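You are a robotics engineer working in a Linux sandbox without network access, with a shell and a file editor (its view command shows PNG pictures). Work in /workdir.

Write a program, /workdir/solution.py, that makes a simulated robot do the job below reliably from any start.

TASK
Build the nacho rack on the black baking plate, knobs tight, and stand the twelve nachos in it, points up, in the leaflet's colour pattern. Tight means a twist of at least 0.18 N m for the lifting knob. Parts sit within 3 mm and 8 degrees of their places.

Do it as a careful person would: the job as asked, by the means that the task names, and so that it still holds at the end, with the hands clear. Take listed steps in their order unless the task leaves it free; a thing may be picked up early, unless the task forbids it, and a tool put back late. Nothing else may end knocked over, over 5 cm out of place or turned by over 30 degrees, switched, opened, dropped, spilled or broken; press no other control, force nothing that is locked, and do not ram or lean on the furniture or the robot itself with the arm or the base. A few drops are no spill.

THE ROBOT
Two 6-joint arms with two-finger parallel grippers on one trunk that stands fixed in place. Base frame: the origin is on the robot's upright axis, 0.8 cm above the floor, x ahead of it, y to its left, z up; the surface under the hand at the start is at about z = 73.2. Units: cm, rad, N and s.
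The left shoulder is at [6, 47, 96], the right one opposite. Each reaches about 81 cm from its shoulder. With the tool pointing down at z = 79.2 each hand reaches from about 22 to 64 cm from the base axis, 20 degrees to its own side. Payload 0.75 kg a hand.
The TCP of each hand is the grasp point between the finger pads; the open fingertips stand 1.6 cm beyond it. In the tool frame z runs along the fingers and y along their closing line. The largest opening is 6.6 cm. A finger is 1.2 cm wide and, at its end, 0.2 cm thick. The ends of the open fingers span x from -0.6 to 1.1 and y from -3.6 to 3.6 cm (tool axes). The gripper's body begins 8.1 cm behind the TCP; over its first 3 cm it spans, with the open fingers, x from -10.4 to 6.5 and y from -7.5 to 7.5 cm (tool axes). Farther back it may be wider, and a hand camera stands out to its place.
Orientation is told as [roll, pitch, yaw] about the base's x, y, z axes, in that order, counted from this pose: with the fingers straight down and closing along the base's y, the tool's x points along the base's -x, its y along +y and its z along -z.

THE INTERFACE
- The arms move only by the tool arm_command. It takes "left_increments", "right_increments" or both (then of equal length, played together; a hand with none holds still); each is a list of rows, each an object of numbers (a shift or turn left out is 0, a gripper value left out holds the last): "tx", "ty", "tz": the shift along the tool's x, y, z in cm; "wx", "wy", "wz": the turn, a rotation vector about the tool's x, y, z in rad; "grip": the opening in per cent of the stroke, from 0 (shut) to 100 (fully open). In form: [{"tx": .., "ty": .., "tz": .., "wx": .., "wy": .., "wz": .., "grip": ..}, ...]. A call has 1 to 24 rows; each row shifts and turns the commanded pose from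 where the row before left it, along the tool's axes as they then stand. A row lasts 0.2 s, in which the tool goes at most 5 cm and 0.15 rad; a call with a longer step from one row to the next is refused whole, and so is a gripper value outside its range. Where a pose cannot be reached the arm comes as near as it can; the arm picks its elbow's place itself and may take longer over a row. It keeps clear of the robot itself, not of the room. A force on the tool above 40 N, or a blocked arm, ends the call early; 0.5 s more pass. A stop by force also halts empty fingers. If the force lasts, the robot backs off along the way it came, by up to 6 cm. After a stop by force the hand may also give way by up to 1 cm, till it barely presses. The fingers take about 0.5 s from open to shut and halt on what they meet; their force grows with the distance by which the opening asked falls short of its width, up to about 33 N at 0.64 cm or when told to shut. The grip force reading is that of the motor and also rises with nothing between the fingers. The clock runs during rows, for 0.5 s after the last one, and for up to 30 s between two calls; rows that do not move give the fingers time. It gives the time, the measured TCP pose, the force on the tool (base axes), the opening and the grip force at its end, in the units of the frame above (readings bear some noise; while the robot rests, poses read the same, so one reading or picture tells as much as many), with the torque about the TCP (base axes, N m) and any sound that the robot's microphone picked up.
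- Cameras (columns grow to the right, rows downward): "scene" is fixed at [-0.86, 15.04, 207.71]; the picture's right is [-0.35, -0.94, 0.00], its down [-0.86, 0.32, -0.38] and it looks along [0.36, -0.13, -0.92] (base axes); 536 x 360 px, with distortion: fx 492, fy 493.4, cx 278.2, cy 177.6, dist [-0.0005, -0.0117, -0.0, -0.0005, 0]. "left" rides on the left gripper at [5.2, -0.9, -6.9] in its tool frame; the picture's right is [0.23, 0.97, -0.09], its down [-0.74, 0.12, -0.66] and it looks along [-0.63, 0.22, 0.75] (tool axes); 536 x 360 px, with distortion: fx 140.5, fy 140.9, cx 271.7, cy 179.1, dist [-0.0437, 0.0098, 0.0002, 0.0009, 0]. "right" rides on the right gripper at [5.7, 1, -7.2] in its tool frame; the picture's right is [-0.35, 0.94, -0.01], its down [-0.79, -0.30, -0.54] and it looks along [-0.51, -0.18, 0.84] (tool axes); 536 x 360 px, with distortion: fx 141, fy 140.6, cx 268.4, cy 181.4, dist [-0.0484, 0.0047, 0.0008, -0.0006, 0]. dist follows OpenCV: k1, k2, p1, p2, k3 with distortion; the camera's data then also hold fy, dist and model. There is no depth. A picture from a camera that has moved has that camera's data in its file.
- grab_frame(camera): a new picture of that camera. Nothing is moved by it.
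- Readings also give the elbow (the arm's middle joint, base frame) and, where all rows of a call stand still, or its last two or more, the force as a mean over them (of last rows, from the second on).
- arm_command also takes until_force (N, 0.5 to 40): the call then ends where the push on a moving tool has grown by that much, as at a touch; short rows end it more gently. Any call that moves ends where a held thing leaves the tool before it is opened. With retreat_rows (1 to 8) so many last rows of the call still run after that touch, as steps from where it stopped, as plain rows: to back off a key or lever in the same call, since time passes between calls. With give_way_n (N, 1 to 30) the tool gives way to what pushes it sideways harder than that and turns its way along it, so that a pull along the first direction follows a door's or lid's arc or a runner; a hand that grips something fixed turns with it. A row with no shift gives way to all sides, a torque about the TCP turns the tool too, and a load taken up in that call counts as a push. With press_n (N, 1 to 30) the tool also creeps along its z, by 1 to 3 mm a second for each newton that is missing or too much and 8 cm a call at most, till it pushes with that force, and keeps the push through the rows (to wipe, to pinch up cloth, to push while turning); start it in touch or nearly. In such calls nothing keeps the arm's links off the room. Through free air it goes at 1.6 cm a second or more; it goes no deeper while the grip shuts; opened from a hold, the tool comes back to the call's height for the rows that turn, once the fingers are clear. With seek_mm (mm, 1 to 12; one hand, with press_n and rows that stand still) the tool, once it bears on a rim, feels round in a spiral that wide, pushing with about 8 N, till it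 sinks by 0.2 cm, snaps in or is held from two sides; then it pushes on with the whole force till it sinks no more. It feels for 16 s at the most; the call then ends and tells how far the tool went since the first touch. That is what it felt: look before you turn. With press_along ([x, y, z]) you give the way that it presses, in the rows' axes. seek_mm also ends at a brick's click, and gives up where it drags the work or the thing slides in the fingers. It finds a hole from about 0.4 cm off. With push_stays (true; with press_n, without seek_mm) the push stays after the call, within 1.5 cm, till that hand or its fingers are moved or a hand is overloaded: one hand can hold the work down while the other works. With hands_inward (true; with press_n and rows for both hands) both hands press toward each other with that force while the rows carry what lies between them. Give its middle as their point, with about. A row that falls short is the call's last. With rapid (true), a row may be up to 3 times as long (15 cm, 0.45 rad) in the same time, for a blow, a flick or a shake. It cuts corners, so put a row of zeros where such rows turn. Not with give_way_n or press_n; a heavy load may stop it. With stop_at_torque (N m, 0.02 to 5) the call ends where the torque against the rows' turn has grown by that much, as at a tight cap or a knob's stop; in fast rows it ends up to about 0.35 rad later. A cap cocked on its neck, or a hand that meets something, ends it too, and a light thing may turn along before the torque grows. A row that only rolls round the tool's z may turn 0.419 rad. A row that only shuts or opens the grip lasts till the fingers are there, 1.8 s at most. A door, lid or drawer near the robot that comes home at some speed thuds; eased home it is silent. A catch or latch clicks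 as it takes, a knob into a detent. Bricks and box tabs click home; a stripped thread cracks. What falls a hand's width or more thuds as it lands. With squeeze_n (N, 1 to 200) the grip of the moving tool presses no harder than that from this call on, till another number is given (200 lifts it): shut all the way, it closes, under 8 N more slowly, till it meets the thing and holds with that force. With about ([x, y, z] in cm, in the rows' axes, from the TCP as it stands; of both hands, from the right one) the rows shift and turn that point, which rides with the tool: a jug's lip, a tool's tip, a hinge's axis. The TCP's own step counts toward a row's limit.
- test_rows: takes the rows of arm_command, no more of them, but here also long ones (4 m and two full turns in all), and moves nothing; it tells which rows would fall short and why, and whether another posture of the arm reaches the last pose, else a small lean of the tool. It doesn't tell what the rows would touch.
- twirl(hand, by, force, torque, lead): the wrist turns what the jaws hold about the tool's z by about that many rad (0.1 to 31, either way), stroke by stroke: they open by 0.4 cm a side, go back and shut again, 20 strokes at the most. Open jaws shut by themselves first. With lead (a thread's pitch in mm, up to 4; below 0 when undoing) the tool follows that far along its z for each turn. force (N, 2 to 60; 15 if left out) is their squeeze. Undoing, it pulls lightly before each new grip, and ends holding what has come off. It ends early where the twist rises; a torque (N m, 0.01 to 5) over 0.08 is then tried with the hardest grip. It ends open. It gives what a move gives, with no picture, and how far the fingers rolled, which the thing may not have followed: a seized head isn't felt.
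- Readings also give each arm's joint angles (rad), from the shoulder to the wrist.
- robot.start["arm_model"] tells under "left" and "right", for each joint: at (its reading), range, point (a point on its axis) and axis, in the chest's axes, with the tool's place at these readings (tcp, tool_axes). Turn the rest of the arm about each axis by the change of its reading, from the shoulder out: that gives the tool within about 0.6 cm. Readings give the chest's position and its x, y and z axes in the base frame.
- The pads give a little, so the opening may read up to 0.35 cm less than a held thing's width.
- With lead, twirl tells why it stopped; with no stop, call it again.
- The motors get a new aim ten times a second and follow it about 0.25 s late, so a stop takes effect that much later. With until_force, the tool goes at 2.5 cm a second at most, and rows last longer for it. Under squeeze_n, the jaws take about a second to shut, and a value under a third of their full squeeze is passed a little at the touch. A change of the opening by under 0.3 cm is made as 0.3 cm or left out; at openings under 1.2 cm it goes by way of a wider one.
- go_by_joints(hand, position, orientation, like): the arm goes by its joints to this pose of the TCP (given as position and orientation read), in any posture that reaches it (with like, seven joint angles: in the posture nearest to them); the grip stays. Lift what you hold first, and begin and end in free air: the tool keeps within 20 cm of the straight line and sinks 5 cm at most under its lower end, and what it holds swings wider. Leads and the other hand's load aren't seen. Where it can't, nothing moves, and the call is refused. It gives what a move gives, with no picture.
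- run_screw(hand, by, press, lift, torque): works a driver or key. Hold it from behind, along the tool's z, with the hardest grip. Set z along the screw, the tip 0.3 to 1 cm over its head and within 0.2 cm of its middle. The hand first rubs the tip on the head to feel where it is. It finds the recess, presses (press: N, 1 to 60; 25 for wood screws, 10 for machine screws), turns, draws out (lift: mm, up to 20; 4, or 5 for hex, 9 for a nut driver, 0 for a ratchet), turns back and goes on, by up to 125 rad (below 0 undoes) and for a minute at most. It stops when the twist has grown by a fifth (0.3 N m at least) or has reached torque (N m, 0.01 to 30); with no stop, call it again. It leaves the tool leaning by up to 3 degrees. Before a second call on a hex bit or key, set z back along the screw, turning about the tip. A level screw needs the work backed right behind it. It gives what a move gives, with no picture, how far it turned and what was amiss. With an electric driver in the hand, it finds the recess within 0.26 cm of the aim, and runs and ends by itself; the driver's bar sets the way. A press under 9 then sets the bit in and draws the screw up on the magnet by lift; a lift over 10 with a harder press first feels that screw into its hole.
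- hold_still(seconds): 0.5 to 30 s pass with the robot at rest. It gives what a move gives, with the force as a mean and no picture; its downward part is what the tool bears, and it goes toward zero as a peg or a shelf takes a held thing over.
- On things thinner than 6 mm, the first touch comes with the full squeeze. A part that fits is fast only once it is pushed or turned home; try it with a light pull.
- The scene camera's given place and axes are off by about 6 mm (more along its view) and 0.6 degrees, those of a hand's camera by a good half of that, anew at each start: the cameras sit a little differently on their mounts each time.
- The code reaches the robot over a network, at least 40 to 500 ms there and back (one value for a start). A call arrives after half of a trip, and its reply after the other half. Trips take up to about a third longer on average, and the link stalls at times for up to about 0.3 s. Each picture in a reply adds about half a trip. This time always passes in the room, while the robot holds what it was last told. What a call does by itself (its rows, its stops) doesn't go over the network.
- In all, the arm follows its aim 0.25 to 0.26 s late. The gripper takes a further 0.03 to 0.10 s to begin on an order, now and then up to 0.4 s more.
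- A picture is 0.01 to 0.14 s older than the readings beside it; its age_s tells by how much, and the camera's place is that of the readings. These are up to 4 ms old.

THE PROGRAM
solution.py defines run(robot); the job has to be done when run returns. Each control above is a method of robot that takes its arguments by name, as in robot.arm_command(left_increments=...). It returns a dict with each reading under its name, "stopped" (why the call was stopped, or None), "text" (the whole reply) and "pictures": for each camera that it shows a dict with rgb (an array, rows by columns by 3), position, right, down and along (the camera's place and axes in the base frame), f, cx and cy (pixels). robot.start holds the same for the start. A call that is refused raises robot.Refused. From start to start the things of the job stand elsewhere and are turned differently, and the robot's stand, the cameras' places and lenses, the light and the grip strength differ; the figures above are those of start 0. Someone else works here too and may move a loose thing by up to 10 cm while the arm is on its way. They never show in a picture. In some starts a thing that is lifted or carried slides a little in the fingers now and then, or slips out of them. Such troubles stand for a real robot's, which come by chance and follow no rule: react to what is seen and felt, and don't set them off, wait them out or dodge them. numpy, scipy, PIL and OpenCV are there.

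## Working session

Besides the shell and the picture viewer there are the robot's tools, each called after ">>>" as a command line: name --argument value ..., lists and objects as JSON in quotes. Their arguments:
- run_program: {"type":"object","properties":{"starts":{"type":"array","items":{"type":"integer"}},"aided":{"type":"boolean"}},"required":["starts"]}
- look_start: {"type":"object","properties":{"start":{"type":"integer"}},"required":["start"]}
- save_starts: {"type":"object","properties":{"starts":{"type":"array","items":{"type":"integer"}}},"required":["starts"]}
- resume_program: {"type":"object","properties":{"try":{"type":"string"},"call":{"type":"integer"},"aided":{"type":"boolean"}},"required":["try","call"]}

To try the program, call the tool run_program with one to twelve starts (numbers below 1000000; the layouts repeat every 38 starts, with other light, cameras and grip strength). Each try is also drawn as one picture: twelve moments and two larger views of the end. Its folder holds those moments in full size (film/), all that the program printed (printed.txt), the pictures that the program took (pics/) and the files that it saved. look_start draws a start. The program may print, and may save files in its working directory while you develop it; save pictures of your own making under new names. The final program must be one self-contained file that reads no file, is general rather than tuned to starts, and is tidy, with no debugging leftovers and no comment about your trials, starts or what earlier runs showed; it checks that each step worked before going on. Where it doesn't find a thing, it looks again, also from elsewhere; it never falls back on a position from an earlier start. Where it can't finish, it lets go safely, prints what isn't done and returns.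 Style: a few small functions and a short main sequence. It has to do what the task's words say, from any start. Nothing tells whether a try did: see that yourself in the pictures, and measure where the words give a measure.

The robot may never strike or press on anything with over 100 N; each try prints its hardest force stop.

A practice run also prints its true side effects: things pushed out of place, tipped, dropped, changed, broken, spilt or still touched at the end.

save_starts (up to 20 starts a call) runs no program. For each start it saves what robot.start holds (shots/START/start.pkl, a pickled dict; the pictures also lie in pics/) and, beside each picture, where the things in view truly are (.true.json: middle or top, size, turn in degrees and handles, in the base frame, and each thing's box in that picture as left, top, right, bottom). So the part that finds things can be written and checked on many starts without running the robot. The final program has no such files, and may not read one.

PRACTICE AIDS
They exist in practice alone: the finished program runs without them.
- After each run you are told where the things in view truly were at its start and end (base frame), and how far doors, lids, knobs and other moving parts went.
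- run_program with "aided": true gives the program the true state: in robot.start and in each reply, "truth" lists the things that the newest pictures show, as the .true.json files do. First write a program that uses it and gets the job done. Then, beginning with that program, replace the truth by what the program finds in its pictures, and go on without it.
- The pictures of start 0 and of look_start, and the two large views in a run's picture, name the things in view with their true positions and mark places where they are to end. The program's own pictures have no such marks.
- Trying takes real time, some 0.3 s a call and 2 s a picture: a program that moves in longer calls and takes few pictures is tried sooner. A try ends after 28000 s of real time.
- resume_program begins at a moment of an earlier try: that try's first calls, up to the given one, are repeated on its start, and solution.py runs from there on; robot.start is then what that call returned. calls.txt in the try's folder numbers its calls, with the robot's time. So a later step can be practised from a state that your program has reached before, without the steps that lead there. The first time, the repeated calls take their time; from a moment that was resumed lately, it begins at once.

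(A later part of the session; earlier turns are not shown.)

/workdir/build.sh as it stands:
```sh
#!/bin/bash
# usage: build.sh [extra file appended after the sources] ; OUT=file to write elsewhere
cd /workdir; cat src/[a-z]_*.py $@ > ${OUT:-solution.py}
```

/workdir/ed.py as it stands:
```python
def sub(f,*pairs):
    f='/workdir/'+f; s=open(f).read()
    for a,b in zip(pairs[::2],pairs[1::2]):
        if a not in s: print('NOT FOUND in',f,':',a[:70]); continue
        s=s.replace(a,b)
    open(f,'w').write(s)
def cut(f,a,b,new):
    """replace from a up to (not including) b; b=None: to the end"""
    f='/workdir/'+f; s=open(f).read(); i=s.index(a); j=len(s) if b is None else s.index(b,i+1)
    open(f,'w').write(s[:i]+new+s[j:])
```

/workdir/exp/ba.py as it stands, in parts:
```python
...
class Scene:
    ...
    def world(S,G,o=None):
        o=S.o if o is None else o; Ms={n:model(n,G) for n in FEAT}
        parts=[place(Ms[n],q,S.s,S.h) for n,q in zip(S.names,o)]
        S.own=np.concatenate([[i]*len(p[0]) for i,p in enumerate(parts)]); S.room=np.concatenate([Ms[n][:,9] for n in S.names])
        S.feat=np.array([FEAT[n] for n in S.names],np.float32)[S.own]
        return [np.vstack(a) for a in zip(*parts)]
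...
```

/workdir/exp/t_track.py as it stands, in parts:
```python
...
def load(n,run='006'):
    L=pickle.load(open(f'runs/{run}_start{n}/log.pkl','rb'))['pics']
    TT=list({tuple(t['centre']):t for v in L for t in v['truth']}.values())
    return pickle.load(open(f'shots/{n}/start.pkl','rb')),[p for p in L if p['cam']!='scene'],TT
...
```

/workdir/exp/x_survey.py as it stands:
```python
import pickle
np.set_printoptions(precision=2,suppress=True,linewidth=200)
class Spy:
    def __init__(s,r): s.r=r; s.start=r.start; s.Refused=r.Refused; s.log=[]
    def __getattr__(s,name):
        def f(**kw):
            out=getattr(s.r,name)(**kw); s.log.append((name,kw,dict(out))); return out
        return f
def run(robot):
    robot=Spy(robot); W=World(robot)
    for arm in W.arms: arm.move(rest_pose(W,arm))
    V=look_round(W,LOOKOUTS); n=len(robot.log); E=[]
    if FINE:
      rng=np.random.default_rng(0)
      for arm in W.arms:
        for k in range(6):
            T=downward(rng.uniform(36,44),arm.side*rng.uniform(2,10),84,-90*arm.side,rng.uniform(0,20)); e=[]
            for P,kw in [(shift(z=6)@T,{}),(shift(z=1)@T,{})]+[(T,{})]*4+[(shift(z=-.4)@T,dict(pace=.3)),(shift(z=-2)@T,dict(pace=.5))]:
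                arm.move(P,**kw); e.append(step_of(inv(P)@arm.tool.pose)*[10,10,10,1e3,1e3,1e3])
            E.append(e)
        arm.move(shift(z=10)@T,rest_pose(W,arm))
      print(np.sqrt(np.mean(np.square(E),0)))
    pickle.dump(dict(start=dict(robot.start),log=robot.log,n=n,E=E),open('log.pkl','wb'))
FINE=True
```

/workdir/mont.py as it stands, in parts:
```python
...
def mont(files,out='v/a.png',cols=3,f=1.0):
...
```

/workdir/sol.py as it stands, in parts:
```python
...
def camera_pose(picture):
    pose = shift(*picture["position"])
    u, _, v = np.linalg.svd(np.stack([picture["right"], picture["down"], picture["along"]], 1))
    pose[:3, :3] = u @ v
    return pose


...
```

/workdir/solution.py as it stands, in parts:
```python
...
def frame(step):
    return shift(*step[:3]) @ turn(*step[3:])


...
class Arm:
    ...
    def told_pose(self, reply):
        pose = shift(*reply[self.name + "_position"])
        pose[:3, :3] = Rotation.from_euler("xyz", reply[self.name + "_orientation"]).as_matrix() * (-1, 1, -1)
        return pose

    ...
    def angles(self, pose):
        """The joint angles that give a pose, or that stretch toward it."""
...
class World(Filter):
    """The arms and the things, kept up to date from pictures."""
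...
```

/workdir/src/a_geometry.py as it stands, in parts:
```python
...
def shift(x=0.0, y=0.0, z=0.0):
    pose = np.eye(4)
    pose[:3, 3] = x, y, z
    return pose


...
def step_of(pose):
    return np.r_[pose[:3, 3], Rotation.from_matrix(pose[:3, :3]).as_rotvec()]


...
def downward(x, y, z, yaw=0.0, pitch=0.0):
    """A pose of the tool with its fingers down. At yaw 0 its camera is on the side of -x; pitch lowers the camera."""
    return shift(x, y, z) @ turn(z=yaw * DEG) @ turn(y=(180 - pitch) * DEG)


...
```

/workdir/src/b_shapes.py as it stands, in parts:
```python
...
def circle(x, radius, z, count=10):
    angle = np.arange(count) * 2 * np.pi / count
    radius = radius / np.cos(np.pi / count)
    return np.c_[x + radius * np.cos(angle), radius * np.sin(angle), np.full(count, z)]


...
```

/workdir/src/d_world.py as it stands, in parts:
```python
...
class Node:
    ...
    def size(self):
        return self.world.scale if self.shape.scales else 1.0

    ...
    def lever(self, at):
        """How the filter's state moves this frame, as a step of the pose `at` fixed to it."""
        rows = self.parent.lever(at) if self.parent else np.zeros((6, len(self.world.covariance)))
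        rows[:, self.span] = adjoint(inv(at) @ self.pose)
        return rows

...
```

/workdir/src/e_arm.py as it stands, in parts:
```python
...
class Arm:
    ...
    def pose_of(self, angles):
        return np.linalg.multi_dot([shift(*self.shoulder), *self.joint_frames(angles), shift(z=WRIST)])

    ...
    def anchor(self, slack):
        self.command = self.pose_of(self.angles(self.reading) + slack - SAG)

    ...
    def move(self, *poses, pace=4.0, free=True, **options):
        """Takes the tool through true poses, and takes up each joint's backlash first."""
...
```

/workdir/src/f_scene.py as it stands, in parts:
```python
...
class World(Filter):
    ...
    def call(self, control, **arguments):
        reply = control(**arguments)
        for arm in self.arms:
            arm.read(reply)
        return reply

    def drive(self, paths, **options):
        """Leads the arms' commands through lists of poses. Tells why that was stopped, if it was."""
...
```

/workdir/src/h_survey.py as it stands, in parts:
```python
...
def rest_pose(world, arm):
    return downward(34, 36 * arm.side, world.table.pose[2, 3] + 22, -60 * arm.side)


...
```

```bash
cd /workdir; cat > exp/t_joint.py <<'E'
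import sys; sys.path[:0]=['/workdir','/workdir/exp']
import solution as S, pickle, numpy as np, types
def series(run,h):
    D=pickle.load(open(f'runs/{run}/log.pkl','rb')); W=S.World(types.SimpleNamespace(start=D['start'])); arm=W.arms[h=='right']; C=arm.command; out=[]
    for name,kw,r in D['log']:
        rows=kw.get(h+'_increments')
        if rows:
            for x in rows: C=C@S.frame([x.get(k,0) for k in ('tx','ty','tz','wx','wy','wz')])
            out.append((arm.angles(C),arm.angles(arm.told_pose(r)),len(rows),C,arm.told_pose(r),r))
    return out,arm
if __name__=='__main__':
    o,arm=series(sys.argv[1],sys.argv[2]); a,b=int(sys.argv[3]),int(sys.argv[4])
    f=lambda v:' '.join('%5.1f'%x if abs(x)<99 else '%5.0f'%x for x in v)
    for p,q in zip(o[a-1:b],o[a:b]): print(q[2],'dc',f((q[0]-p[0])*1e3),'| dq',f((q[1]-p[1])*1e3),'| e',f((q[1]-q[0])*1e3))
E
python exp/t_joint.py 007_start38 left 10 42
```

```text
11 dc  -514   942 -1167 -26.1   231  26.5 | dq  -531   950 -1199  -8.2   252   8.0 | e  -6.3  13.1 -36.8   4.2  23.3 -10.0
4 dc  16.3  10.4   140  -2.4  -161   9.9 | dq  16.6   1.9   151  -3.7  -169  15.7 | e  -6.0   4.6 -25.7   2.9  15.2  -4.3
3 dc  -6.4  14.2 -12.4   7.4 -15.4  -8.4 | dq  -0.4   9.0   4.0   0.2 -15.8  -0.4 | e  -0.0  -0.6  -9.3  -4.3  14.8   3.7
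3 dc  -3.0   5.2 -16.5   1.2   5.5  -5.5 | dq  -0.3   4.1 -12.5   3.9  -1.2  -2.4 | e   2.6  -1.8  -5.2  -1.6   8.1   6.8
3 dc  -2.7   1.5  19.5  -8.9   6.9  -2.9 | dq  -0.6  -1.0   9.1  -6.7   1.1  -8.7 | e   4.8  -4.3 -15.6   0.6   2.3   1.0
3 dc  -2.1  28.3 -13.1   9.9   0.5   8.0 | dq  -2.2  23.5   0.7   3.8   2.5   0.8 | e   4.6  -9.0  -1.8  -5.5   4.2  -6.2
6 dc   0.1 -42.7  15.0  -0.1 -16.4   5.0 | dq  -4.5  -4.7   1.4   3.6  -9.7  13.6 | e   0.1  29.0 -15.5  -1.7  10.9   2.4
5 dc   7.6  35.3  16.8  -9.7 -38.1 -10.6 | dq   7.6  -1.0  23.8 -10.7 -43.0  -8.9 | e   0.1  -7.4  -8.5  -2.7   6.0   4.1
5 dc  57.4  -460   585  -252  -326   201 | dq  60.1  -440   590  -251  -325   201 | e   2.7  12.2  -3.7  -1.7   6.8   4.3
3 dc  -3.6  86.0  51.5 -37.4  -129  51.0 | dq  -1.7  65.2  38.0 -29.2  -119  41.2 | e   4.6  -8.7 -17.2   6.5  16.9  -5.5
3 dc   3.7  12.9  22.1 -17.0 -35.4  22.0 | dq   0.1   6.5  33.5 -23.3 -42.8  27.1 | e   1.0 -15.1  -5.8   0.2   9.5  -0.5
3 dc   0.5   5.8 -22.8  12.8  12.3  -8.1 | dq   0.6   7.7 -11.6   6.3   7.6  -2.0 | e   1.0 -13.3   5.4  -6.3   4.8   5.6
3 dc  -0.1 -27.8  13.0   0.5  -0.5  -3.6 | dq  -0.9   0.8  -0.5   8.1  -1.5  -9.4 | e   0.3  15.4  -8.1   1.4   3.8  -0.2
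3 dc   0.8  -2.5   1.3 -13.7   6.2   8.3 | dq   0.3  -0.2   0.2 -17.8   5.4  11.2 | e  -0.2  17.7  -9.2  -2.7   2.9   2.7
4 dc   0.7  31.2   3.8  12.8 -19.0  -3.2 | dq  -0.5   1.9   7.8  10.8 -19.5   0.5 | e  -1.4 -11.6  -5.3  -4.7   2.4   6.4
6 dc   1.0  33.8   6.4 -24.4 -33.3  20.6 | dq   0.4  31.7   9.5 -13.8 -39.7  10.8 | e  -2.0 -13.7  -2.2   5.8  -4.0  -3.4
5 dc  26.8  39.7  -405   187   441  -146 | dq  26.8  48.4  -405   177   451  -139 | e  -2.1  -5.0  -1.8  -4.7   6.1   3.7
4 dc  -0.0  53.2  91.3 -12.0  -148  19.7 | dq   0.2  46.6  90.3  -4.2  -153  10.7 | e  -1.8 -11.5  -2.8   3.1   1.3  -5.3
3 dc  -0.4  20.2   0.3  -4.1 -14.8  11.2 | dq   0.7  16.9   3.7  -7.6 -15.1  12.5 | e  -0.7 -14.8   0.7  -0.4   1.1  -4.1
3 dc  -2.6   3.3 -15.4   9.4   0.2  -3.6 | dq  -2.6   9.1 -10.7   7.6   2.0   1.9 | e  -0.7  -9.1   5.5  -2.2   2.9   1.4
3 dc   4.5 -31.9  19.6 -10.1  -7.1  -5.5 | dq  -0.6  -2.9   6.0  -7.2  -1.2 -10.1 | e  -5.7  19.9  -8.1   0.8   8.8  -3.1
3 dc   2.1  -2.9   1.2   9.0  -0.7   9.2 | dq   2.7  -3.4   4.2   6.9  -4.4   8.7 | e  -5.2  19.4  -5.1  -1.3   5.1  -3.6
4 dc  -3.6  32.8   0.2 -10.9  -5.6  -0.0 | dq   0.3   2.1   2.1  -7.5  -6.6   4.9 | e  -1.4 -11.3  -3.2   2.1   4.1   1.4
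6 dc  -0.8  30.5  10.1  -1.6 -36.3   2.4 | dq   0.4  29.0   7.2  -5.9 -35.5   3.8 | e  -0.2 -12.8  -6.1  -2.2   4.9   2.8
5 dc  -6.8  43.4  -382   172   465 -94.9 | dq  -1.4  53.3  -374   165   459 -94.0 | e   5.3  -2.8   1.9  -9.5  -0.4   3.7
4 dc  -4.4  39.6  96.5   2.5  -135   2.6 | dq -13.2  38.5  79.6  12.6  -127  -7.4 | e  -3.5  -3.9 -14.9   0.6   7.8  -6.3
3 dc  11.2  13.4  16.5 -16.3 -27.1  10.5 | dq  12.3   8.3  24.6 -16.3 -36.0  17.2 | e  -2.3  -9.0  -6.7   0.6  -1.1   0.4
3 dc  -7.1   4.9 -19.8  11.9  13.6 -11.5 | dq  -1.6   9.2 -14.8   3.6  19.1  -4.8 | e   3.2  -4.7  -1.8  -7.6   4.3   7.2
3 dc  -2.7 -30.4  19.2   2.5 -15.5  -4.6 | dq  -3.2  -4.2  14.2   6.0 -17.0  -8.1 | e   2.7  21.4  -6.7  -4.1   2.8   3.7
3 dc   3.6  -0.2 -19.1  -9.7  11.5   6.0 | dq  -0.7  -1.7  -2.1  -2.3   5.9  -1.9 | e  -1.5  19.9  10.2   3.3  -2.8  -4.2
4 dc   1.2  32.8  -1.0  -1.3 -13.6   7.9 | dq   0.7  10.7 -15.9  -5.9  -1.9  11.6 | e  -2.1  -2.2  -4.7  -1.3   9.0  -0.5
6 dc   0.7  18.5  41.3  10.6 -43.5  -8.6 | dq   0.9  18.4  29.1   8.2 -39.6  -8.8 | e  -1.9  -2.3 -16.9  -3.7  12.9  -0.7
```

```bash
cd /workdir && sed -n '1,8p' exp/x_survey.py > exp/x_spy.py && cat > exp/x_noise.py <<'E'
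def run(robot):
    robot=Spy(robot); W=World(robot); arm=W.arms[0]; W.arms[1].move(rest_pose(W,W.arms[1])); R={}
    z={'tz':0.0}
    for name,rows,kw,n in [('tiny',[{'tz':.001}],{},10),('.02',[{'tz':.02}],{},12),('.1',[{'tz':.1}],{},14),('.3',[{'tz':.3}],{},14),('5x.06',[{'tz':.06}]*5,{},14),('.3+4z',[{'tz':.3}]+[z]*4,{},14),('1.0',[{'tz':1.}],{},12),
            ('zero',[z],{},5),('until',[{'tz':.3}],dict(until_force=20),12),('press',[z],dict(press_n=1),6),('give',[{'tz':.3}],dict(give_way_n=25),12)]:
        T=downward(38,14,104,-90); arm.move(shift(z=3)@T,T); P=[arm.reading]; t=[]
        for k in range(n):
            r=W.call(robot.arm_command,left_increments=rows,**kw); P.append(arm.reading); t.append(r['time_s'])
            if arm.reading[2,3]<88: break
        arm.anchor(np.zeros(6)); e=np.array([step_of(inv(P[0])@p)*[10,10,10,1e3,1e3,1e3] for p in P]); d=np.diff(e,axis=0); R[name]=e
        print(name,'dt %.1f'%np.diff(t).mean(),'mean z %.1f'%d[:,2].mean(),'sd diff',d.std(0),'sd',e[:,[0,1,3,4,5]].std(0))
    print(R['.3'].T); print(R['.02'].T)
    pickle.dump(dict(start=dict(robot.start),log=robot.log,R=R),open('log.pkl','wb'))
E
./build.sh exp/x_spy.py exp/x_noise.py
```

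```text
(no output)
```

>>> run_program --starts '[38]' --aided true

```text
start 38: the program ran to its end; ended at 144 s after 137 calls; force stops 0; side effects: none; picture: runs/008_start38/film.png
truly, at the start (base frame, cm): baking plate middle [51.2, 2.1, 75.2], turned -100.0 degrees; slotted rail middle [34.1, 12.5, 74.0], turned -96.0 degrees; slotted rail middle [31.7, -15.1, 74.0], turned -92.0 degrees; slotted rail middle [64.8, 18.0, 74.0], turned -84.0 degrees; slotted rail middle [38.0, -7.4, 74.0], turned -105.0 degrees; clamp bar middle [44.4, 38.2, 73.6], turned -114.0 degrees; clamp bar middle [32.5, -35.2, 73.6], turned -2.0 degrees; spinach nacho middle [50.4, 28.8, 75.7], turned 74.0 degrees; spinach nacho middle [49.2, -24.4, 75.3], turned 41.0 degrees; spinach nacho middle [56.3, -31.3, 75.7], turned 50.0 degrees; spinach nacho middle [57.8, -23.8, 75.7], turned 50.0 degrees; beetroot nacho middle [53.5, -29.0, 75.7], turned 50.0 degrees; beetroot nacho middle [60.6, -26.2, 75.7], turned -130.0 degrees; beetroot nacho middle [53.9, 27.8, 75.7], turned 75.0 degrees; beetroot nacho middle [48.5, 22.4, 75.7], turned 74.0 degrees; corn nacho middle [55.7, 20.3, 75.7], turned -106.0 degrees
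truly, at the end (base frame, cm): baking plate middle [51.2, 2.1, 75.2], turned -100.0 degrees; slotted rail middle [34.1, 12.5, 74.0], turned -96.0 degrees; slotted rail middle [31.7, -15.1, 74.0], turned -92.0 degrees; slotted rail middle [64.8, 18.0, 74.0], turned -84.0 degrees; slotted rail middle [38.0, -7.4, 74.0], turned -105.0 degrees; clamp bar middle [44.4, 38.2, 73.6], turned -114.0 degrees; clamp bar middle [32.5, -35.2, 73.6], turned -2.0 degrees; spinach nacho middle [49.2, -24.4, 75.3], turned 41.0 degrees; spinach nacho middle [56.3, -31.3, 75.7], turned 50.0 degrees; spinach nacho middle [57.8, -23.8, 75.7], turned 50.0 degrees; beetroot nacho middle [53.5, -29.0, 75.7], turned 50.0 degrees; beetroot nacho middle [60.6, -26.2, 75.7], turned -130.0 degrees; beetroot nacho middle [48.5, 22.4, 75.7], turned 74.0 degrees; corn nacho middle [55.7, 20.3, 75.7], turned -106.0 degrees; corn nacho middle [52.1, 21.3, 75.7], turned -106.0 degrees; corn nacho middle [54.9, -21.4, 75.7], turned 50.0 degrees
tiny dt 0.8 mean z 0.0 sd diff [0. 0. 0. 0. 0. 0.] sd [0. 0. 0. 0. 0.]
.02 dt 0.8 mean z 0.4 sd diff [0.21 0.2  0.51 0.55 0.   0.55] sd [0.44 0.36 0.84 0.01 0.84]
.1 dt 0.8 mean z 0.9 sd diff [0.25 0.28 0.89 0.92 1.18 0.38] sd [0.21 0.2  0.98 1.15 0.25]
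.3 dt 0.8 mean z 2.9 sd diff [0.38 0.45 0.97 1.2  1.51 0.01] sd [0.55 0.46 0.93 1.15 0.01]
5x.06 dt 1.6 mean z 2.9 sd diff [0.54 0.55 1.45 1.96 2.35 0.27] sd [0.33 0.36 1.75 1.79 0.35]
.3+4z dt 1.6 mean z 2.5 sd diff [0.36 0.34 1.07 1.72 1.63 0.38] sd [0.51 0.37 2.48 2.4  0.47]
1.0 dt 0.8 mean z 9.2 sd diff [0.44 0.48 1.33 1.93 2.09 0.02] sd [0.42 0.46 8.12 8.9  0.09]
zero dt 0.8 mean z 0.0 sd diff [0.   0.   0.04 0.   0.   0.  ] sd [0. 0. 0. 0. 0.]
until dt 0.8 mean z 3.1 sd diff [0.39 0.29 1.3  1.72 1.72 0.55] sd [0.38 0.3  1.27 1.27 0.72]
press dt 0.8 mean z 0.4 sd diff [0.1  0.05 0.3  0.   0.   0.  ] sd [0.07 0.08 0.   0.   0.  ]
give dt 0.8 mean z 2.8 sd diff [0.3  0.35 0.79 1.36 1.6  0.01] sd [0.2  0.25 1.2  1.57 0.01]
[[ 0.    0.14  0.05 -0.32 -0.18  0.34  0.06  0.3   0.32  0.45  0.57  1.41  1.13  1.56  0.86]
 [-0.   -0.03 -0.04  0.24  0.11 -0.41  0.07 -0.25 -0.27 -0.6  -0.01 -1.04 -1.06 -1.28 -0.48]
 [ 0.    3.9   6.    8.41 13.   16.   18.1  21.9  24.4  28.19 30.5  34.38 37.18 39.48 40.29]
 [-0.    2.    2.   -0.    2.    3.    2.    2.    2.    2.    2.    3.    2.    2.   -0.  ]
 [ 0.    2.    2.    0.    2.    4.    2.    2.    2.    2.    2.    4.    2.    2.    0.  ]
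 [ 0.    0.01  0.01  0.    0.01  0.02  0.01  0.01  0.01  0.01  0.01  0.02  0.01  0.01  0.  ]]
[[ 0.   -0.29 -0.29  0.11  0.51  0.51  0.51  0.91  0.91  0.91  0.92  0.82  0.82]
 [ 0.    0.29  0.29  0.08 -0.42 -0.42 -0.42 -0.73 -0.73 -0.73 -0.63 -0.53 -0.53]
 [ 0.    1.6   1.6   2.3   3.19  3.19  3.19  3.29  3.29  3.29  4.19  4.29  4.29]
 [-0.   -0.   -0.    0.01  0.01  0.01  0.01  0.01  0.01  0.01 -1.99 -1.99 -1.99]
 [ 0.    0.    0.   -0.01 -0.01 -0.01 -0.01 -0.01 -0.01 -0.01 -0.02 -0.02 -0.02]
 [-0.   -0.   -0.    2.    2.    2.    2.    2.    2.    2.    2.    2.    2.  ]]
```

```bash
cd /workdir && cat > /tmp/t.py <<'E'
import sys; sys.path[:0]=['/workdir','/workdir/exp']
from t_joint import *
f=lambda v:' '.join('%7.1f'%x for x in v)
o,arm=series('008_start38','left')
for q in o[11:54:1]: print(f(q[0]*1e3),'|',f(np.array(q[5]['left_joint angles'])[[0,1,3,4,5,6]]*1e3),q[5]['left_ft_force'])
o,arm=series('007_start38','left')
for q in o[10:26]: print(f(q[0]*1e3),'|',f(np.array(q[5]['left_joint angles'])[[0,1,3,4,5,6]]*1e3),q[5]['left_ft_force'],q[5]['left_moment'])
E
python /tmp/t.py | awk 'NR%2==1 || NR>43' | sed 's/\.0 / /g; s/  */ /g'
```

```text
 -803.8 327.4 1161.2 5.9 1630.4 774.4 | 801 349 1141 -2 1644 -777 [5.9, -6.3, 3.2]
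 -803.8 327.3 1162.7 5.9 1629 774.4 | 801 349 1147 -2 1637 -777 [6.2, -6.1, 2.9]
 -803.8 327.2 1164.2 5.9 1627.6 774.4 | 801 344 1159 -2 1630 -778 [6.2, -7.0, 2.5]
 -803.8 327.1 1165.6 5.9 1626.2 774.4 | 801 344 1159 -2 1630 -778 [5.7, -6.7, 2.7]
 -803.8 327 1167.1 5.9 1624.9 774.4 | 801 342 1162 -2 1628 -778 [6.2, -6.1, 2.1]
 -803.8 327 1168.6 5.9 1623.5 774.4 | 801 342 1164 -2 1627 -778 [6.2, -5.9, 2.1]
 -803.8 326.9 1170 5.9 1622.1 774.4 | 801 342 1164 -2 1627 -778 [5.6, -6.7, 2.5]
 -803.8 327.5 1164.8 -0 1627 765.8 | 801 337 1164 2 1627 -766 [6.1, -5.8, 2.3]
 -803.8 327.1 1172.2 -0 1620.1 765.8 | 801 337 1168 2 1623 -766 [5.9, -6.0, 3.1]
 -803.8 326.7 1179.4 -0 1613.3 765.8 | 801 337 1173 2 1618 -766 [5.4, -7.0, 1.9]
 -803.8 326.4 1186.5 -0 1606.4 765.8 | 801 337 1182 2 1609 -766 [5.2, -4.5, 1.5]
 -803.8 326.2 1193.6 -0 1599.6 765.8 | 801 337 1196 2 1597 -764 [6.2, -6.8, 2.5]
 -803.8 326 1200.6 -0 1592.9 765.8 | 801 337 1203 2 1588 -764 [5.7, -6.3, 2.9]
 -803.8 325.8 1207.4 -0 1586.1 765.8 | 801 337 1210 2 1583 -764 [5.6, -5.6, 2.7]
 -801.9 332.6 1158.5 4.8 1633.7 772.4 | 801 344 1155 0 1634 -771 [6.3, -5.7, 2.0]
 -801.8 331.3 1180.4 4.8 1613 772.4 | 801 344 1175 0 1614 -771 [5.6, -6.0, 2.4]
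 -801.8 330.6 1201.6 4.8 1592.6 772.4 | 801 344 1199 0 1593 -771 [6.5, -6.4, 3.7]
 -801.7 330.3 1222 4.8 1572.4 772.3 | 801 342 1218 0 1574 -771 [5.3, -6.0, 0.7]
 -801.6 330.5 1241.7 4.8 1552.5 772.3 | 801 340 1239 0 1553 -771 [6.2, -5.5, 2.4]
 -801.6 331.2 1260.8 4.8 1532.8 772.3 | 801 340 1260 0 1532 -771 [5.9, -6.1, 2.5]
 -801.5 332.2 1279.1 4.8 1513.4 772.2 | 801 339 1285 0 1510 -771 [5.0, -6.9, 1.0]
 -801.5 333.7 1296.9 4.8 1494.1 772.2 | 801 339 1297 0 1496 -771 [5.6, -4.9, 1.9]
 -888 803.2 888.4 -11.4 1457.4 692.3 | 895 817 852 7 1482 -682 [-6.7, 8.3, -0.5] [-0.16, -0.06, 0.01]
 -871.8 813.6 1028.2 -13.8 1296.2 702.3 | 878 817 1004 10 1311 -698 [1.7, -1.6, 1.3] [0.14, 0.03, -0.01]
 -878.2 827.8 1015.8 -6.4 1280.8 693.9 | 878 829 1004 10 1299 -698 [-5.7, 6.6, -0.3] [0.14, 0.05, -0.02]
 -881.2 833.1 999.3 -5.1 1286.3 688.4 | 880 831 995 5 1295 -695 [-6.2, 6.9, 0.4] [-0.08, -0.06, -0.03]
 -883.9 834.5 1018.8 -14 1293.2 685.5 | 880 831 1002 10 1297 -686 [1.2, -0.7, 1.4] [-0.06, -0.13, 0.02]
 -885.9 862.8 1005.6 -4.1 1293.7 693.5 | 881 853 1004 9 1299 -688 [-1.5, 2.2, 1.9] [0.04, 0.1, 0.0]
 -885.8 820.1 1020.7 -4.3 1277.3 698.5 | 885 850 1004 7 1290 -702 [3.5, -4.3, -2.3] [0.09, 0.02, -0.02]
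 -878.3 855.5 1037.4 -14 1239.3 687.9 | 878 850 1026 16 1248 -693 [0.7, -2.2, 1.9] [0.15, 0.01, -0.04]
 -820.8 395.8 1622.3 -266.4 913.4 888.9 | 819 408 1618 267 920 -892 [4.7, -5.6, -0.1] [0.13, 0.05, -0.05]
 -824.4 481.8 1673.8 -303.8 783.9 939.9 | 820 473 1656 297 801 -934 [0.9, -0.6, 2.1] [0.13, 0.05, -0.05]
 -820.7 494.7 1695.9 -320.8 748.6 961.9 | 820 480 1689 319 759 -962 [0.1, -0.5, 1.4] [0.12, 0.08, -0.05]
 -820.2 500.5 1673.1 -308 760.9 953.8 | 820 489 1677 311 768 -956 [-3.6, 4.9, 1.3] [-0.1, -0.08, 0.06]
 -820.3 472.7 1686.2 -307.6 760.4 950.2 | 820 487 1679 305 763 -951 [4.5, -5.1, -2.2] [0.09, 0.08, -0.04]
 -819.4 470.1 1687.4 -321.2 766.6 958.5 | 820 487 1679 323 768 -962 [2.7, -3.3, -2.5] [-0.08, -0.12, 0.01]
 -818.7 501.4 1691.3 -308.4 747.6 955.3 | 820 490 1686 312 752 -962 [0.9, -1.3, 1.6] [0.03, 0.13, -0.01]
 -817.7 535.2 1697.7 -332.8 714.3 975.9 | 820 522 1695 328 710 -976 [1.0, -0.6, 2.1] [0.09, 0.03, -0.04]
```

```bash
cd /workdir && cat > /tmp/t.py <<'E'
import sys; sys.path[:0]=['/workdir','/workdir/exp']
from t_joint import *
np.set_printoptions(precision=2,suppress=True,linewidth=200)
o,arm=series('008_start38','left')
print([q[5]['left_orientation'] for q in o[40:54]])
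for run in ('007_start38','007_start1'):
  for h in ('left','right'):
    o,arm=series(run,h); sg=np.array([-arm.side,1,1,-arm.side,1,-arm.side])
    J=np.array([np.array(q[5][h+'_joint angles'])[[0,1,3,4,5,6]]*sg for q in o]); Q=np.array([q[1] for q in o])
    print('ik-joints',(Q-J).mean(0)*1e3,(Q-J).std(0)*1e3, 'cart',np.std([S.step_of(np.linalg.inv(arm.pose_of(j))@q[4]) for j,q in zip(J,o)],0)*[10,10,10,1e3,1e3,1e3])
    D=pickle.load(open(f'runs/{run}/log.pkl','rb')); E=[];F=[]
    for name,kw,r in D['log']:
        if name=='arm_command': last=r
        elif kw['camera']==h:
            T=S.camera_pose(r['pictures'][h])@np.linalg.inv(arm.mount); E.append(S.step_of(np.linalg.inv(arm.told_pose(last))@T)); F.append(S.step_of(np.linalg.inv(arm.pose_of(np.array(last[h+'_joint angles'])[[0,1,3,4,5,6]]*sg))@T))
    print('  pic-reading',np.std(E,0)*[10,10,10,1e3,1e3,1e3],'pic-joints',np.std(F,0)*[10,10,10,1e3,1e3,1e3])
E
python /tmp/t.py
```

```text
[[0.005, -0.007, -1.571], [0.005, -0.007, -1.571], [0.007, -0.009, -1.571], [0.005, -0.007, -1.571], [0.004, -0.005, -1.571], [0.005, -0.007, -1.571], [0.005, -0.007, -1.571], [0.005, -0.007, -1.571], [0.005, -0.007, -1.571], [0.005, -0.007, -1.571], [0.004, -0.005, -1.571], [0.005, -0.007, -1.571], [0.005, -0.007, -1.571], [0.007, -0.009, -1.571]]
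ik-joints [ 0.06 -0.28  0.44 -0.41 -0.78 -0.62] [0.69 0.79 1.12 1.06 1.26 1.25] cart [0.32 0.24 0.31 1.01 1.09 0.99]
  pic-reading [0.13 0.18 0.16 1.19 0.74 0.78] pic-joints [0.26 0.27 0.37 1.39 0.53 1.01]
ik-joints [-0.17 -0.2   0.54  0.45 -0.76  0.29] [0.66 0.72 1.   0.87 1.26 1.05] cart [0.27 0.31 0.31 1.05 1.01 1.12]
  pic-reading [0.19 0.08 0.11 0.85 1.17 1.22] pic-joints [0.23 0.34 0.25 1.08 1.   0.95]
ik-joints [ 0.09 -0.12  0.31 -0.72 -0.83 -0.56] [0.65 0.81 1.34 1.11 1.23 1.11] cart [0.29 0.3  0.38 1.   0.82 1.12]
  pic-reading [0.15 0.19 0.17 0.71 0.73 1.7 ] pic-joints [0.22 0.4  0.28 1.02 0.7  1.39]
ik-joints [-0.08 -0.15  0.38  0.39 -0.88  0.51] [0.83 0.82 1.2  1.01 1.13 1.11] cart [0.33 0.33 0.3  0.91 0.89 1.03]
  pic-reading [0.12 0.12 0.12 0.51 1.03 1.55] pic-joints [0.23 0.22 0.29 0.88 0.88 1.35]
```

```bash
cd /workdir && cat > exp/x_noise.py <<'E'
def run(robot):
    robot=Spy(robot); W=World(robot); arm=W.arms[0]; W.arms[1].move(rest_pose(W,W.arms[1])); R={}
    T=downward(44,9,84,-45); arm.move(shift(z=3)@T,T); rng=np.random.default_rng(0)
    tri=[1]*10+[-1]*20+[1]*20+[-1]*10
    for k,(key,step) in [(1,('ty',.05)),(0,('tx',.06)),(2,('tz',.12)),(5,('wz',.001))]:
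      for mode,seq in (('tri',tri),('rnd',np.diff(np.r_[0,rng.uniform(-8,8,29),0]))):
        P=[arm.reading]; F=[]
        for d in seq:
            r=W.call(robot.arm_command,left_increments=[{key:float(d*step)}]); P.append(arm.reading); F.append(np.r_[T[:3,:3].T@arm.force,r['left_moment']])
        R[key,mode]=(k,np.cumsum(np.r_[0,seq])*step,np.array([step_of(inv(P[0])@p) for p in P]),np.array(F))
    pickle.dump(dict(start=dict(robot.start),log=robot.log,R=R),open('log.pkl','wb'))
E
./build.sh exp/x_spy.py exp/x_noise.py
cat > exp/plot.py <<'E'
import cv2,numpy as np
def plot(curves,title='',size=(400,330),same=False):
    im=np.full((size[1],size[0],3),255,np.uint8); X=np.concatenate([c[0] for c in curves]); Y=np.concatenate([c[1] for c in curves])
    for (x,y),col in zip(curves,[(0,0,0),(0,0,255),(0,160,0),(255,0,0),(200,0,200),(0,160,200)]*4):
        P=np.int32(np.c_[10+(size[0]-20)*(np.array(x)-X.min())/(np.ptp(X)+1e-9),size[1]-10-(size[1]-35)*(np.array(y)-Y.min())/(np.ptp(Y)+1e-9)])
        cv2.polylines(im,[P],False,col,1,cv2.LINE_AA)
        for p in P: cv2.circle(im,tuple(map(int,p)),1,col,-1)
    cv2.putText(im,'%s x[%.1f,%.1f] y[%.1f,%.1f]'%(title,X.min(),X.max(),Y.min(),Y.max()),(3,14),0,.45,(0,0,0),1); cv2.rectangle(im,(0,0),size,(99,99,99)); return im
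E
```

```text
(no output)
```

>>> run_program --starts '[38]' --aided true

```text
start 38: the program ran to its end; ended at 288 s after 362 calls; force stops 0; side effects: none; picture: runs/009_start38/film.png
truly, at the start (base frame, cm): baking plate middle [51.2, 2.1, 75.2], turned -100.0 degrees; slotted rail middle [34.1, 12.5, 74.0], turned -96.0 degrees; slotted rail middle [31.7, -15.1, 74.0], turned -92.0 degrees; slotted rail middle [64.8, 18.0, 74.0], turned -84.0 degrees; slotted rail middle [38.0, -7.4, 74.0], turned -105.0 degrees; clamp bar middle [44.4, 38.2, 73.6], turned -114.0 degrees; clamp bar middle [32.5, -35.2, 73.6], turned -2.0 degrees; spinach nacho middle [50.4, 28.8, 75.7], turned 74.0 degrees; spinach nacho middle [49.2, -24.4, 75.3], turned 41.0 degrees; spinach nacho middle [56.3, -31.3, 75.7], turned 50.0 degrees; spinach nacho middle [57.8, -23.8, 75.7], turned 50.0 degrees; beetroot nacho middle [53.5, -29.0, 75.7], turned 50.0 degrees; beetroot nacho middle [60.6, -26.2, 75.7], turned -130.0 degrees; beetroot nacho middle [53.9, 27.8, 75.7], turned 75.0 degrees; beetroot nacho middle [48.5, 22.4, 75.7], turned 74.0 degrees; corn nacho middle [55.7, 20.3, 75.7], turned -106.0 degrees
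truly, at the end (base frame, cm): baking plate middle [51.2, 2.1, 75.2], turned -100.0 degrees; slotted rail middle [34.1, 12.5, 74.0], turned -96.0 degrees; slotted rail middle [31.7, -15.1, 74.0], turned -92.0 degrees; slotted rail middle [64.8, 18.0, 74.0], turned -84.0 degrees; slotted rail middle [38.0, -7.4, 74.0], turned -105.0 degrees; clamp bar middle [44.4, 38.2, 73.6], turned -114.0 degrees; clamp bar middle [32.5, -35.2, 73.6], turned -2.0 degrees; spinach nacho middle [50.4, 28.8, 75.7], turned 74.0 degrees; spinach nacho middle [49.2, -24.4, 75.3], turned 41.0 degrees; spinach nacho middle [56.3, -31.3, 75.7], turned 50.0 degrees; spinach nacho middle [57.8, -23.8, 75.7], turned 50.0 degrees; beetroot nacho middle [53.5, -29.0, 75.7], turned 50.0 degrees; beetroot nacho middle [60.6, -26.2, 75.7], turned -130.0 degrees; beetroot nacho middle [53.9, 27.8, 75.7], turned 75.0 degrees; beetroot nacho middle [48.5, 22.4, 75.7], turned 74.0 degrees; corn nacho middle [55.7, 20.3, 75.7], turned -106.0 degrees
```

```bash
cd /workdir && cat > /tmp/t.py <<'E'
import sys; sys.path[:0]=['/workdir','/workdir/exp']
import pickle,numpy as np
from plot import plot; from mont import mont
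R=pickle.load(open('runs/009_start38/log.pkl','rb'))['R']; ims=[]
for (key,mode),(k,c,e,F) in R.items():
    u=10 if k<3 else 1000; n=np.arange(len(c))
    ims.append(plot([(c*u,c*u),(c*u,e[:,k]*u)],key+mode)) if mode=='tri' else ims.append(plot([(n,c*u),(n,e[:,k]*u)],key+mode))
    ims.append(plot([(n,(e[:,k]-c)*u)]+[(n,e[:,j]*10) for j in range(3) if j!=k]+[(n[1:],F[:,k]*(.3 if k<3 else 100))],'err,others,F'))
mont(ims,'v/a.png',4)
E
python /tmp/t.py
```

```text
(no output)
```

View /workdir/v/a.png

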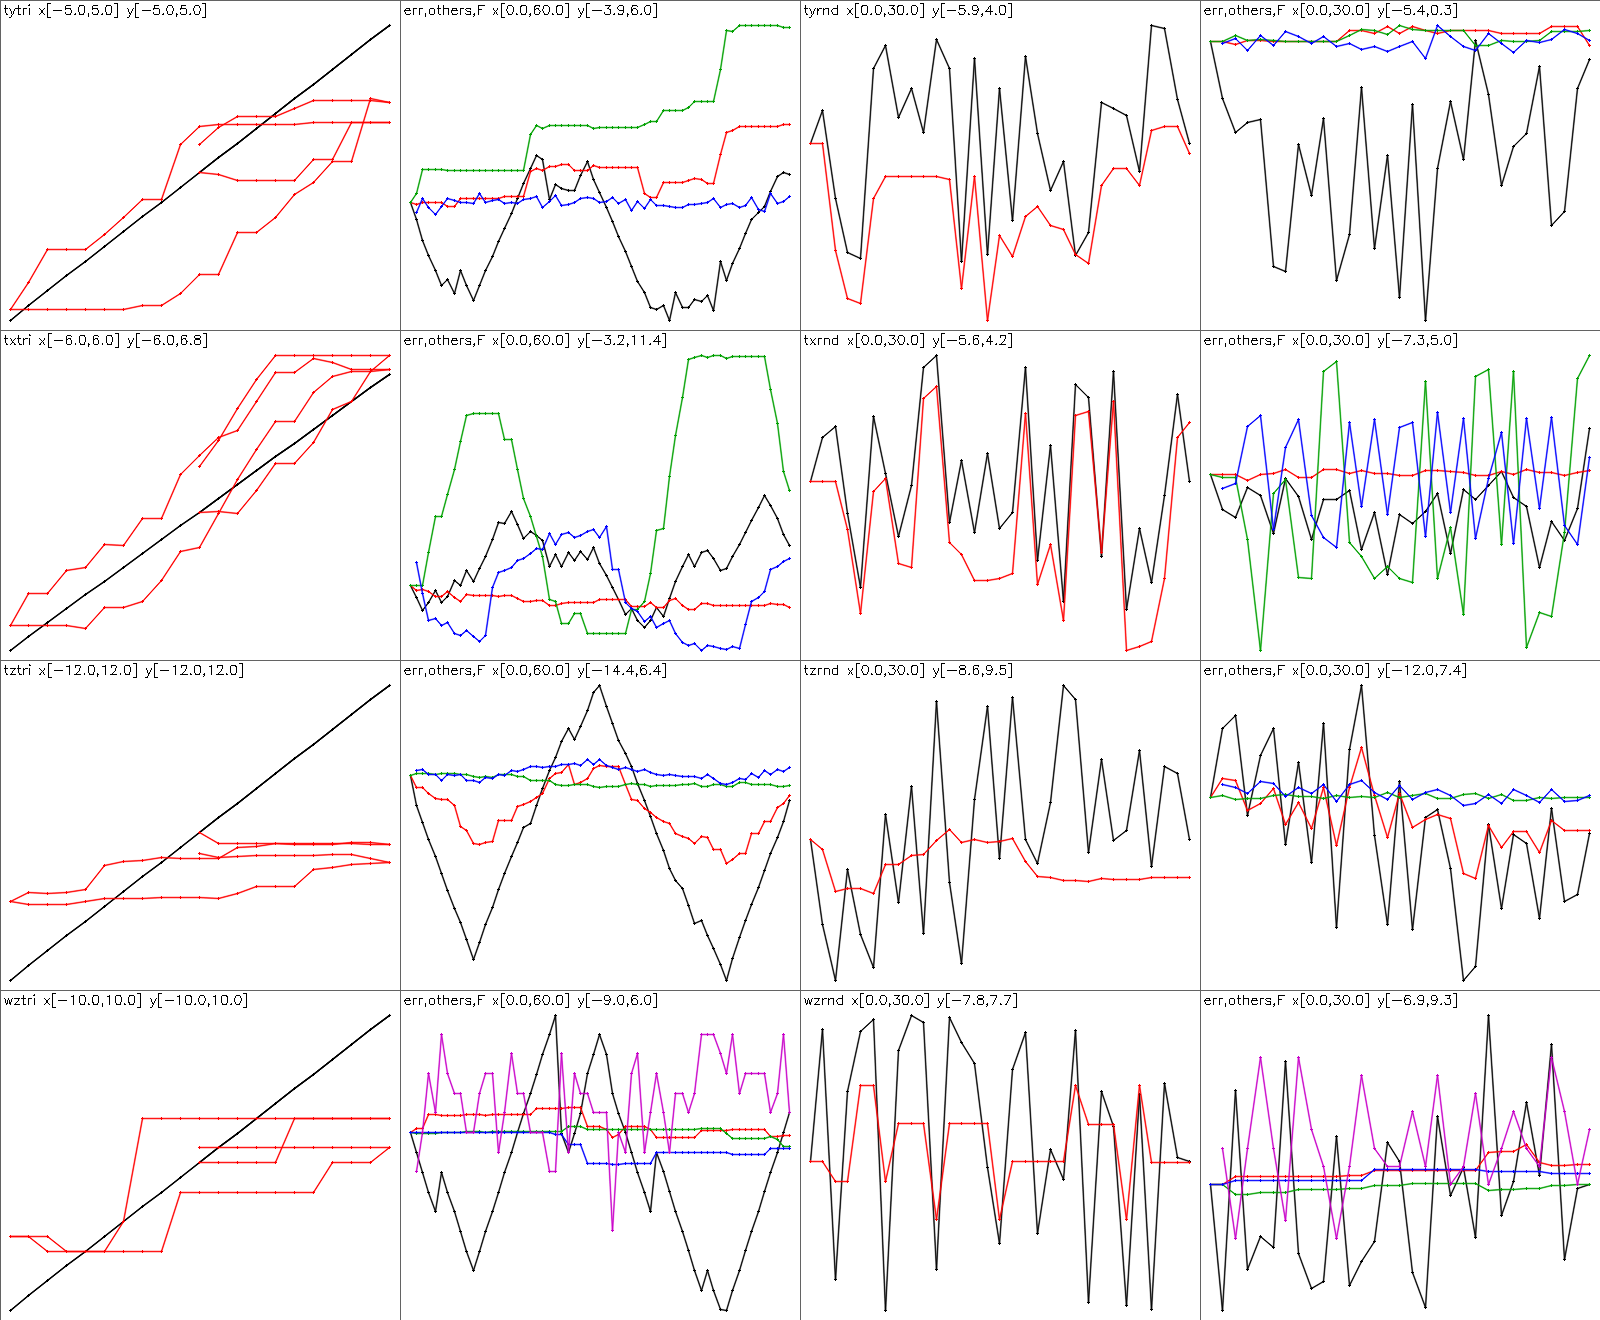

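```bash
cd /workdir
cat > exp/x_noise.py <<'E'
BACKLASH=np.array([2.5, 15, 6, 3.5, 3.5, 4]) / 1000
def nudge(self,error,beta,thr):
    rows=self.tool.lever(self.tool.pose)
    J=np.stack([rows[:,link.span][:,axis] for link,axis in zip(self.links[1:],(5,4,4,5,4,5))],1)
    w=1/np.array([.02,.02,.03,.012,.012,.002]); d=1/np.array([.01,.02,.005,.01,.015,.015])
    way=np.linalg.lstsq(np.vstack([J*w[:,None],np.diag(d)]),np.r_[error*w,np.zeros(6)],rcond=None)[0]
    slack=self.slack; s=np.sign(way)*(abs(way)>thr*np.array([.001,.0015,.003,.002,.002,.002]))
    if s[1]<0: s[1]=way[1]=0
    take=s*np.maximum(beta*BACKLASH-s*slack,0)*(beta>=0)
    self.world.drive({self:[self.pose_of(self.angles(self.command)+way+take)]})
def run(robot):
    W=World(robot); arm=W.arms[0]; W.arms[1].move(rest_pose(W,W.arms[1])); rng=np.random.default_rng(0); R={}
    for k in range(10):
      T=downward(rng.uniform(36,44),arm.side*rng.uniform(3,10),80+4,-90*arm.side,rng.uniform(0,20))
      for key in [(-1,1,1),(.5,1,1),(.5,.7,1),(1,.7,1),(.8,.5,1.5)]:
        beta,g,thr=key
        arm.move(shift(*rng.uniform(-3,0,1),*rng.uniform(0,3,1),4)@T,shift(z=1.3)@T)
        def err(): 
            p=arm.tool.pose; above=p[2,3]-T[2,3]; e=step_of(inv(p)@shift(z=above)@T); return above,e,norm(np.r_[e[:3],e[5]*10])
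        hist=[]
        for n in range(10):
            above,e,off=err(); hist.append(off)
            if off<.06 and above<.12 or above<-.12: break
            drop=np.clip(above*.6,0,.4)
            nudge(arm,g*e+np.r_[T[:3,:3].T@[0,0,-drop],0,0,0],beta,thr)
        a0=above
        for m in range(4):
            nudge(arm,.5*e+np.r_[T[:3,:3].T@[0,0,-.35-above],0,0,0],beta,thr); above,e,off2=err()
            if above<-.25: break
        R.setdefault(key,[]).append([n,m,abs(a0)*10,hist[0]*10,hist[min(n,3)]*10,off*10,off2*10])
    for key,r in R.items(): print(key,np.mean(r,0),np.sort(np.array(r)[:,-1])[-3:])
E
./build.sh exp/x_spy.py exp/x_noise.py
```

```text
(no output)
```

>>> run_program --starts '[38,40]' --aided true

```text
start 38: the program ran to its end; ended at 416 s after 453 calls; force stops 0; side effects: none; picture: runs/010_start38/film.png
truly, at the start (base frame, cm): baking plate middle [51.2, 2.1, 75.2], turned -100.0 degrees; slotted rail middle [34.1, 12.5, 74.0], turned -96.0 degrees; slotted rail middle [31.7, -15.1, 74.0], turned -92.0 degrees; slotted rail middle [64.8, 18.0, 74.0], turned -84.0 degrees; slotted rail middle [38.0, -7.4, 74.0], turned -105.0 degrees; clamp bar middle [44.4, 38.2, 73.6], turned -114.0 degrees; clamp bar middle [32.5, -35.2, 73.6], turned -2.0 degrees; spinach nacho middle [50.4, 28.8, 75.7], turned 74.0 degrees; spinach nacho middle [49.2, -24.4, 75.3], turned 41.0 degrees; spinach nacho middle [56.3, -31.3, 75.7], turned 50.0 degrees; spinach nacho middle [57.8, -23.8, 75.7], turned 50.0 degrees; beetroot nacho middle [53.5, -29.0, 75.7], turned 50.0 degrees; beetroot nacho middle [60.6, -26.2, 75.7], turned -130.0 degrees; beetroot nacho middle [53.9, 27.8, 75.7], turned 75.0 degrees; beetroot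 nacho middle [48.5, 22.4, 75.7], turned 74.0 degrees; corn nacho middle [55.7, 20.3, 75.7], turned -106.0 degrees
truly, at the end (base frame, cm): baking plate middle [51.2, 2.1, 75.2], turned -100.0 degrees; slotted rail middle [34.1, 12.5, 74.0], turned -96.0 degrees; slotted rail middle [31.7, -15.1, 74.0], turned -92.0 degrees; slotted rail middle [64.8, 18.0, 74.0], turned -84.0 degrees; slotted rail middle [38.0, -7.4, 74.0], turned -105.0 degrees; clamp bar middle [44.4, 38.2, 73.6], turned -114.0 degrees; clamp bar middle [32.5, -35.2, 73.6], turned -2.0 degrees; spinach nacho middle [50.4, 28.8, 75.7], turned 74.0 degrees; spinach nacho middle [49.2, -24.4, 75.3], turned 41.0 degrees; spinach nacho middle [56.3, -31.3, 75.7], turned 50.0 degrees; spinach nacho middle [57.8, -23.8, 75.7], turned 50.0 degrees; beetroot nacho middle [53.5, -29.0, 75.7], turned 50.0 degrees; beetroot nacho middle [60.6, -26.2, 75.7], turned -130.0 degrees; beetroot nacho middle [53.9, 27.8, 75.7], turned 75.0 degrees; beetroot nacho middle [48.5, 22.4, 75.7], turned 74.0 degrees; corn nacho middle [55.7, 20.3, 75.7], turned -106.0 degrees
(-1, 1, 1) [6.2  0.7  1.07 3.18 1.24 0.94 0.92] [1.33 1.35 1.37]
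(0.5, 1, 1) [5.4  0.7  1.01 3.12 1.35 0.99 0.9 ] [1.12 1.4  1.78]
(0.5, 0.7, 1) [6.8  0.5  1.42 3.39 1.09 0.75 0.87] [1.26 1.43 1.47]
(1, 0.7, 1) [6.6  0.5  1.09 2.79 1.13 0.79 1.48] [2.15 2.28 2.3 ]
(0.8, 0.5, 1.5) [6.6  0.8  0.82 2.7  1.42 0.89 0.91] [1.23 1.24 1.25]

start 40: the program ran to its end; ended at 494 s after 469 calls; force stops 0; side effects: none; picture: runs/010_start40/film.png
truly, at the start (base frame, cm): baking plate middle [55.7, -1.5, 76.1], turned -103.0 degrees; slotted rail middle [39.0, 15.9, 74.6], turned -104.0 degrees; slotted rail middle [34.0, -12.0, 74.6], turned -99.0 degrees; slotted rail middle [44.4, 17.3, 74.6], turned -98.0 degrees; slotted rail middle [38.5, -14.3, 74.6], turned -101.0 degrees; clamp bar middle [70.0, 32.7, 74.2], turned 94.0 degrees; clamp bar middle [45.0, -38.9, 74.2], turned 96.0 degrees; spinach nacho middle [48.8, -26.7, 76.7], turned -105.0 degrees; spinach nacho middle [68.0, 22.8, 76.7], turned -104.0 degrees; spinach nacho middle [58.9, -21.3, 76.7], turned -105.0 degrees; spinach nacho middle [57.8, 17.4, 76.7], turned 76.0 degrees; beetroot nacho middle [50.7, -19.2, 76.7], turned 75.0 degrees; beetroot nacho middle [66.1, 15.3, 76.7], turned 76.0 degrees; beetroot nacho middle [63.8, 23.8, 76.7], turned 77.0 degrees; beetroot nacho middle [54.8, -20.3, 76.7], turned 76.0 degrees; corn nacho middle [59.7, 24.8, 76.7], turned -103.0 degrees
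truly, at the end (base frame, cm): baking plate middle [55.7, -1.5, 76.1], turned -103.0 degrees; slotted rail middle [39.0, 15.9, 74.6], turned -104.0 degrees; slotted rail middle [34.0, -12.0, 74.6], turned -99.0 degrees; slotted rail middle [44.4, 17.3, 74.6], turned -98.0 degrees; slotted rail middle [38.5, -14.3, 74.6], turned -101.0 degrees; clamp bar middle [70.0, 32.7, 74.2], turned 94.0 degrees; clamp bar middle [45.0, -38.9, 74.2], turned 96.0 degrees; spinach nacho middle [48.8, -26.7, 76.7], turned -105.0 degrees; spinach nacho middle [68.0, 22.8, 76.7], turned -104.0 degrees; spinach nacho middle [58.9, -21.3, 76.7], turned -105.0 degrees; spinach nacho middle [57.8, 17.4, 76.7], turned 76.0 degrees; beetroot nacho middle [50.7, -19.2, 76.7], turned 75.0 degrees; beetroot nacho middle [66.1, 15.3, 76.7], turned 76.0 degrees; beetroot nacho middle [63.8, 23.8, 76.7], turned 77.0 degrees; beetroot nacho middle [54.8, -20.3, 76.7], turned 76.0 degrees; corn nacho middle [59.7, 24.8, 76.7], turned -103.0 degrees
(-1, 1, 1) [6.7  1.   1.   1.78 1.43 0.75 1.31] [1.39 1.75 2.97]
(0.5, 1, 1) [7.1  0.4  0.58 2.04 1.55 0.88 1.32] [1.37 2.74 3.6 ]
(0.5, 0.7, 1) [5.9  0.5  1.13 1.91 1.66 0.92 0.83] [1.07 1.17 1.52]
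(1, 0.7, 1) [5.6  0.1  1.15 2.38 1.53 0.99 1.28] [1.66 2.12 2.78]
(0.8, 0.5, 1.5) [7.9  0.3  0.6  2.43 1.85 0.75 1.02] [1.29 1.41 1.81]
```

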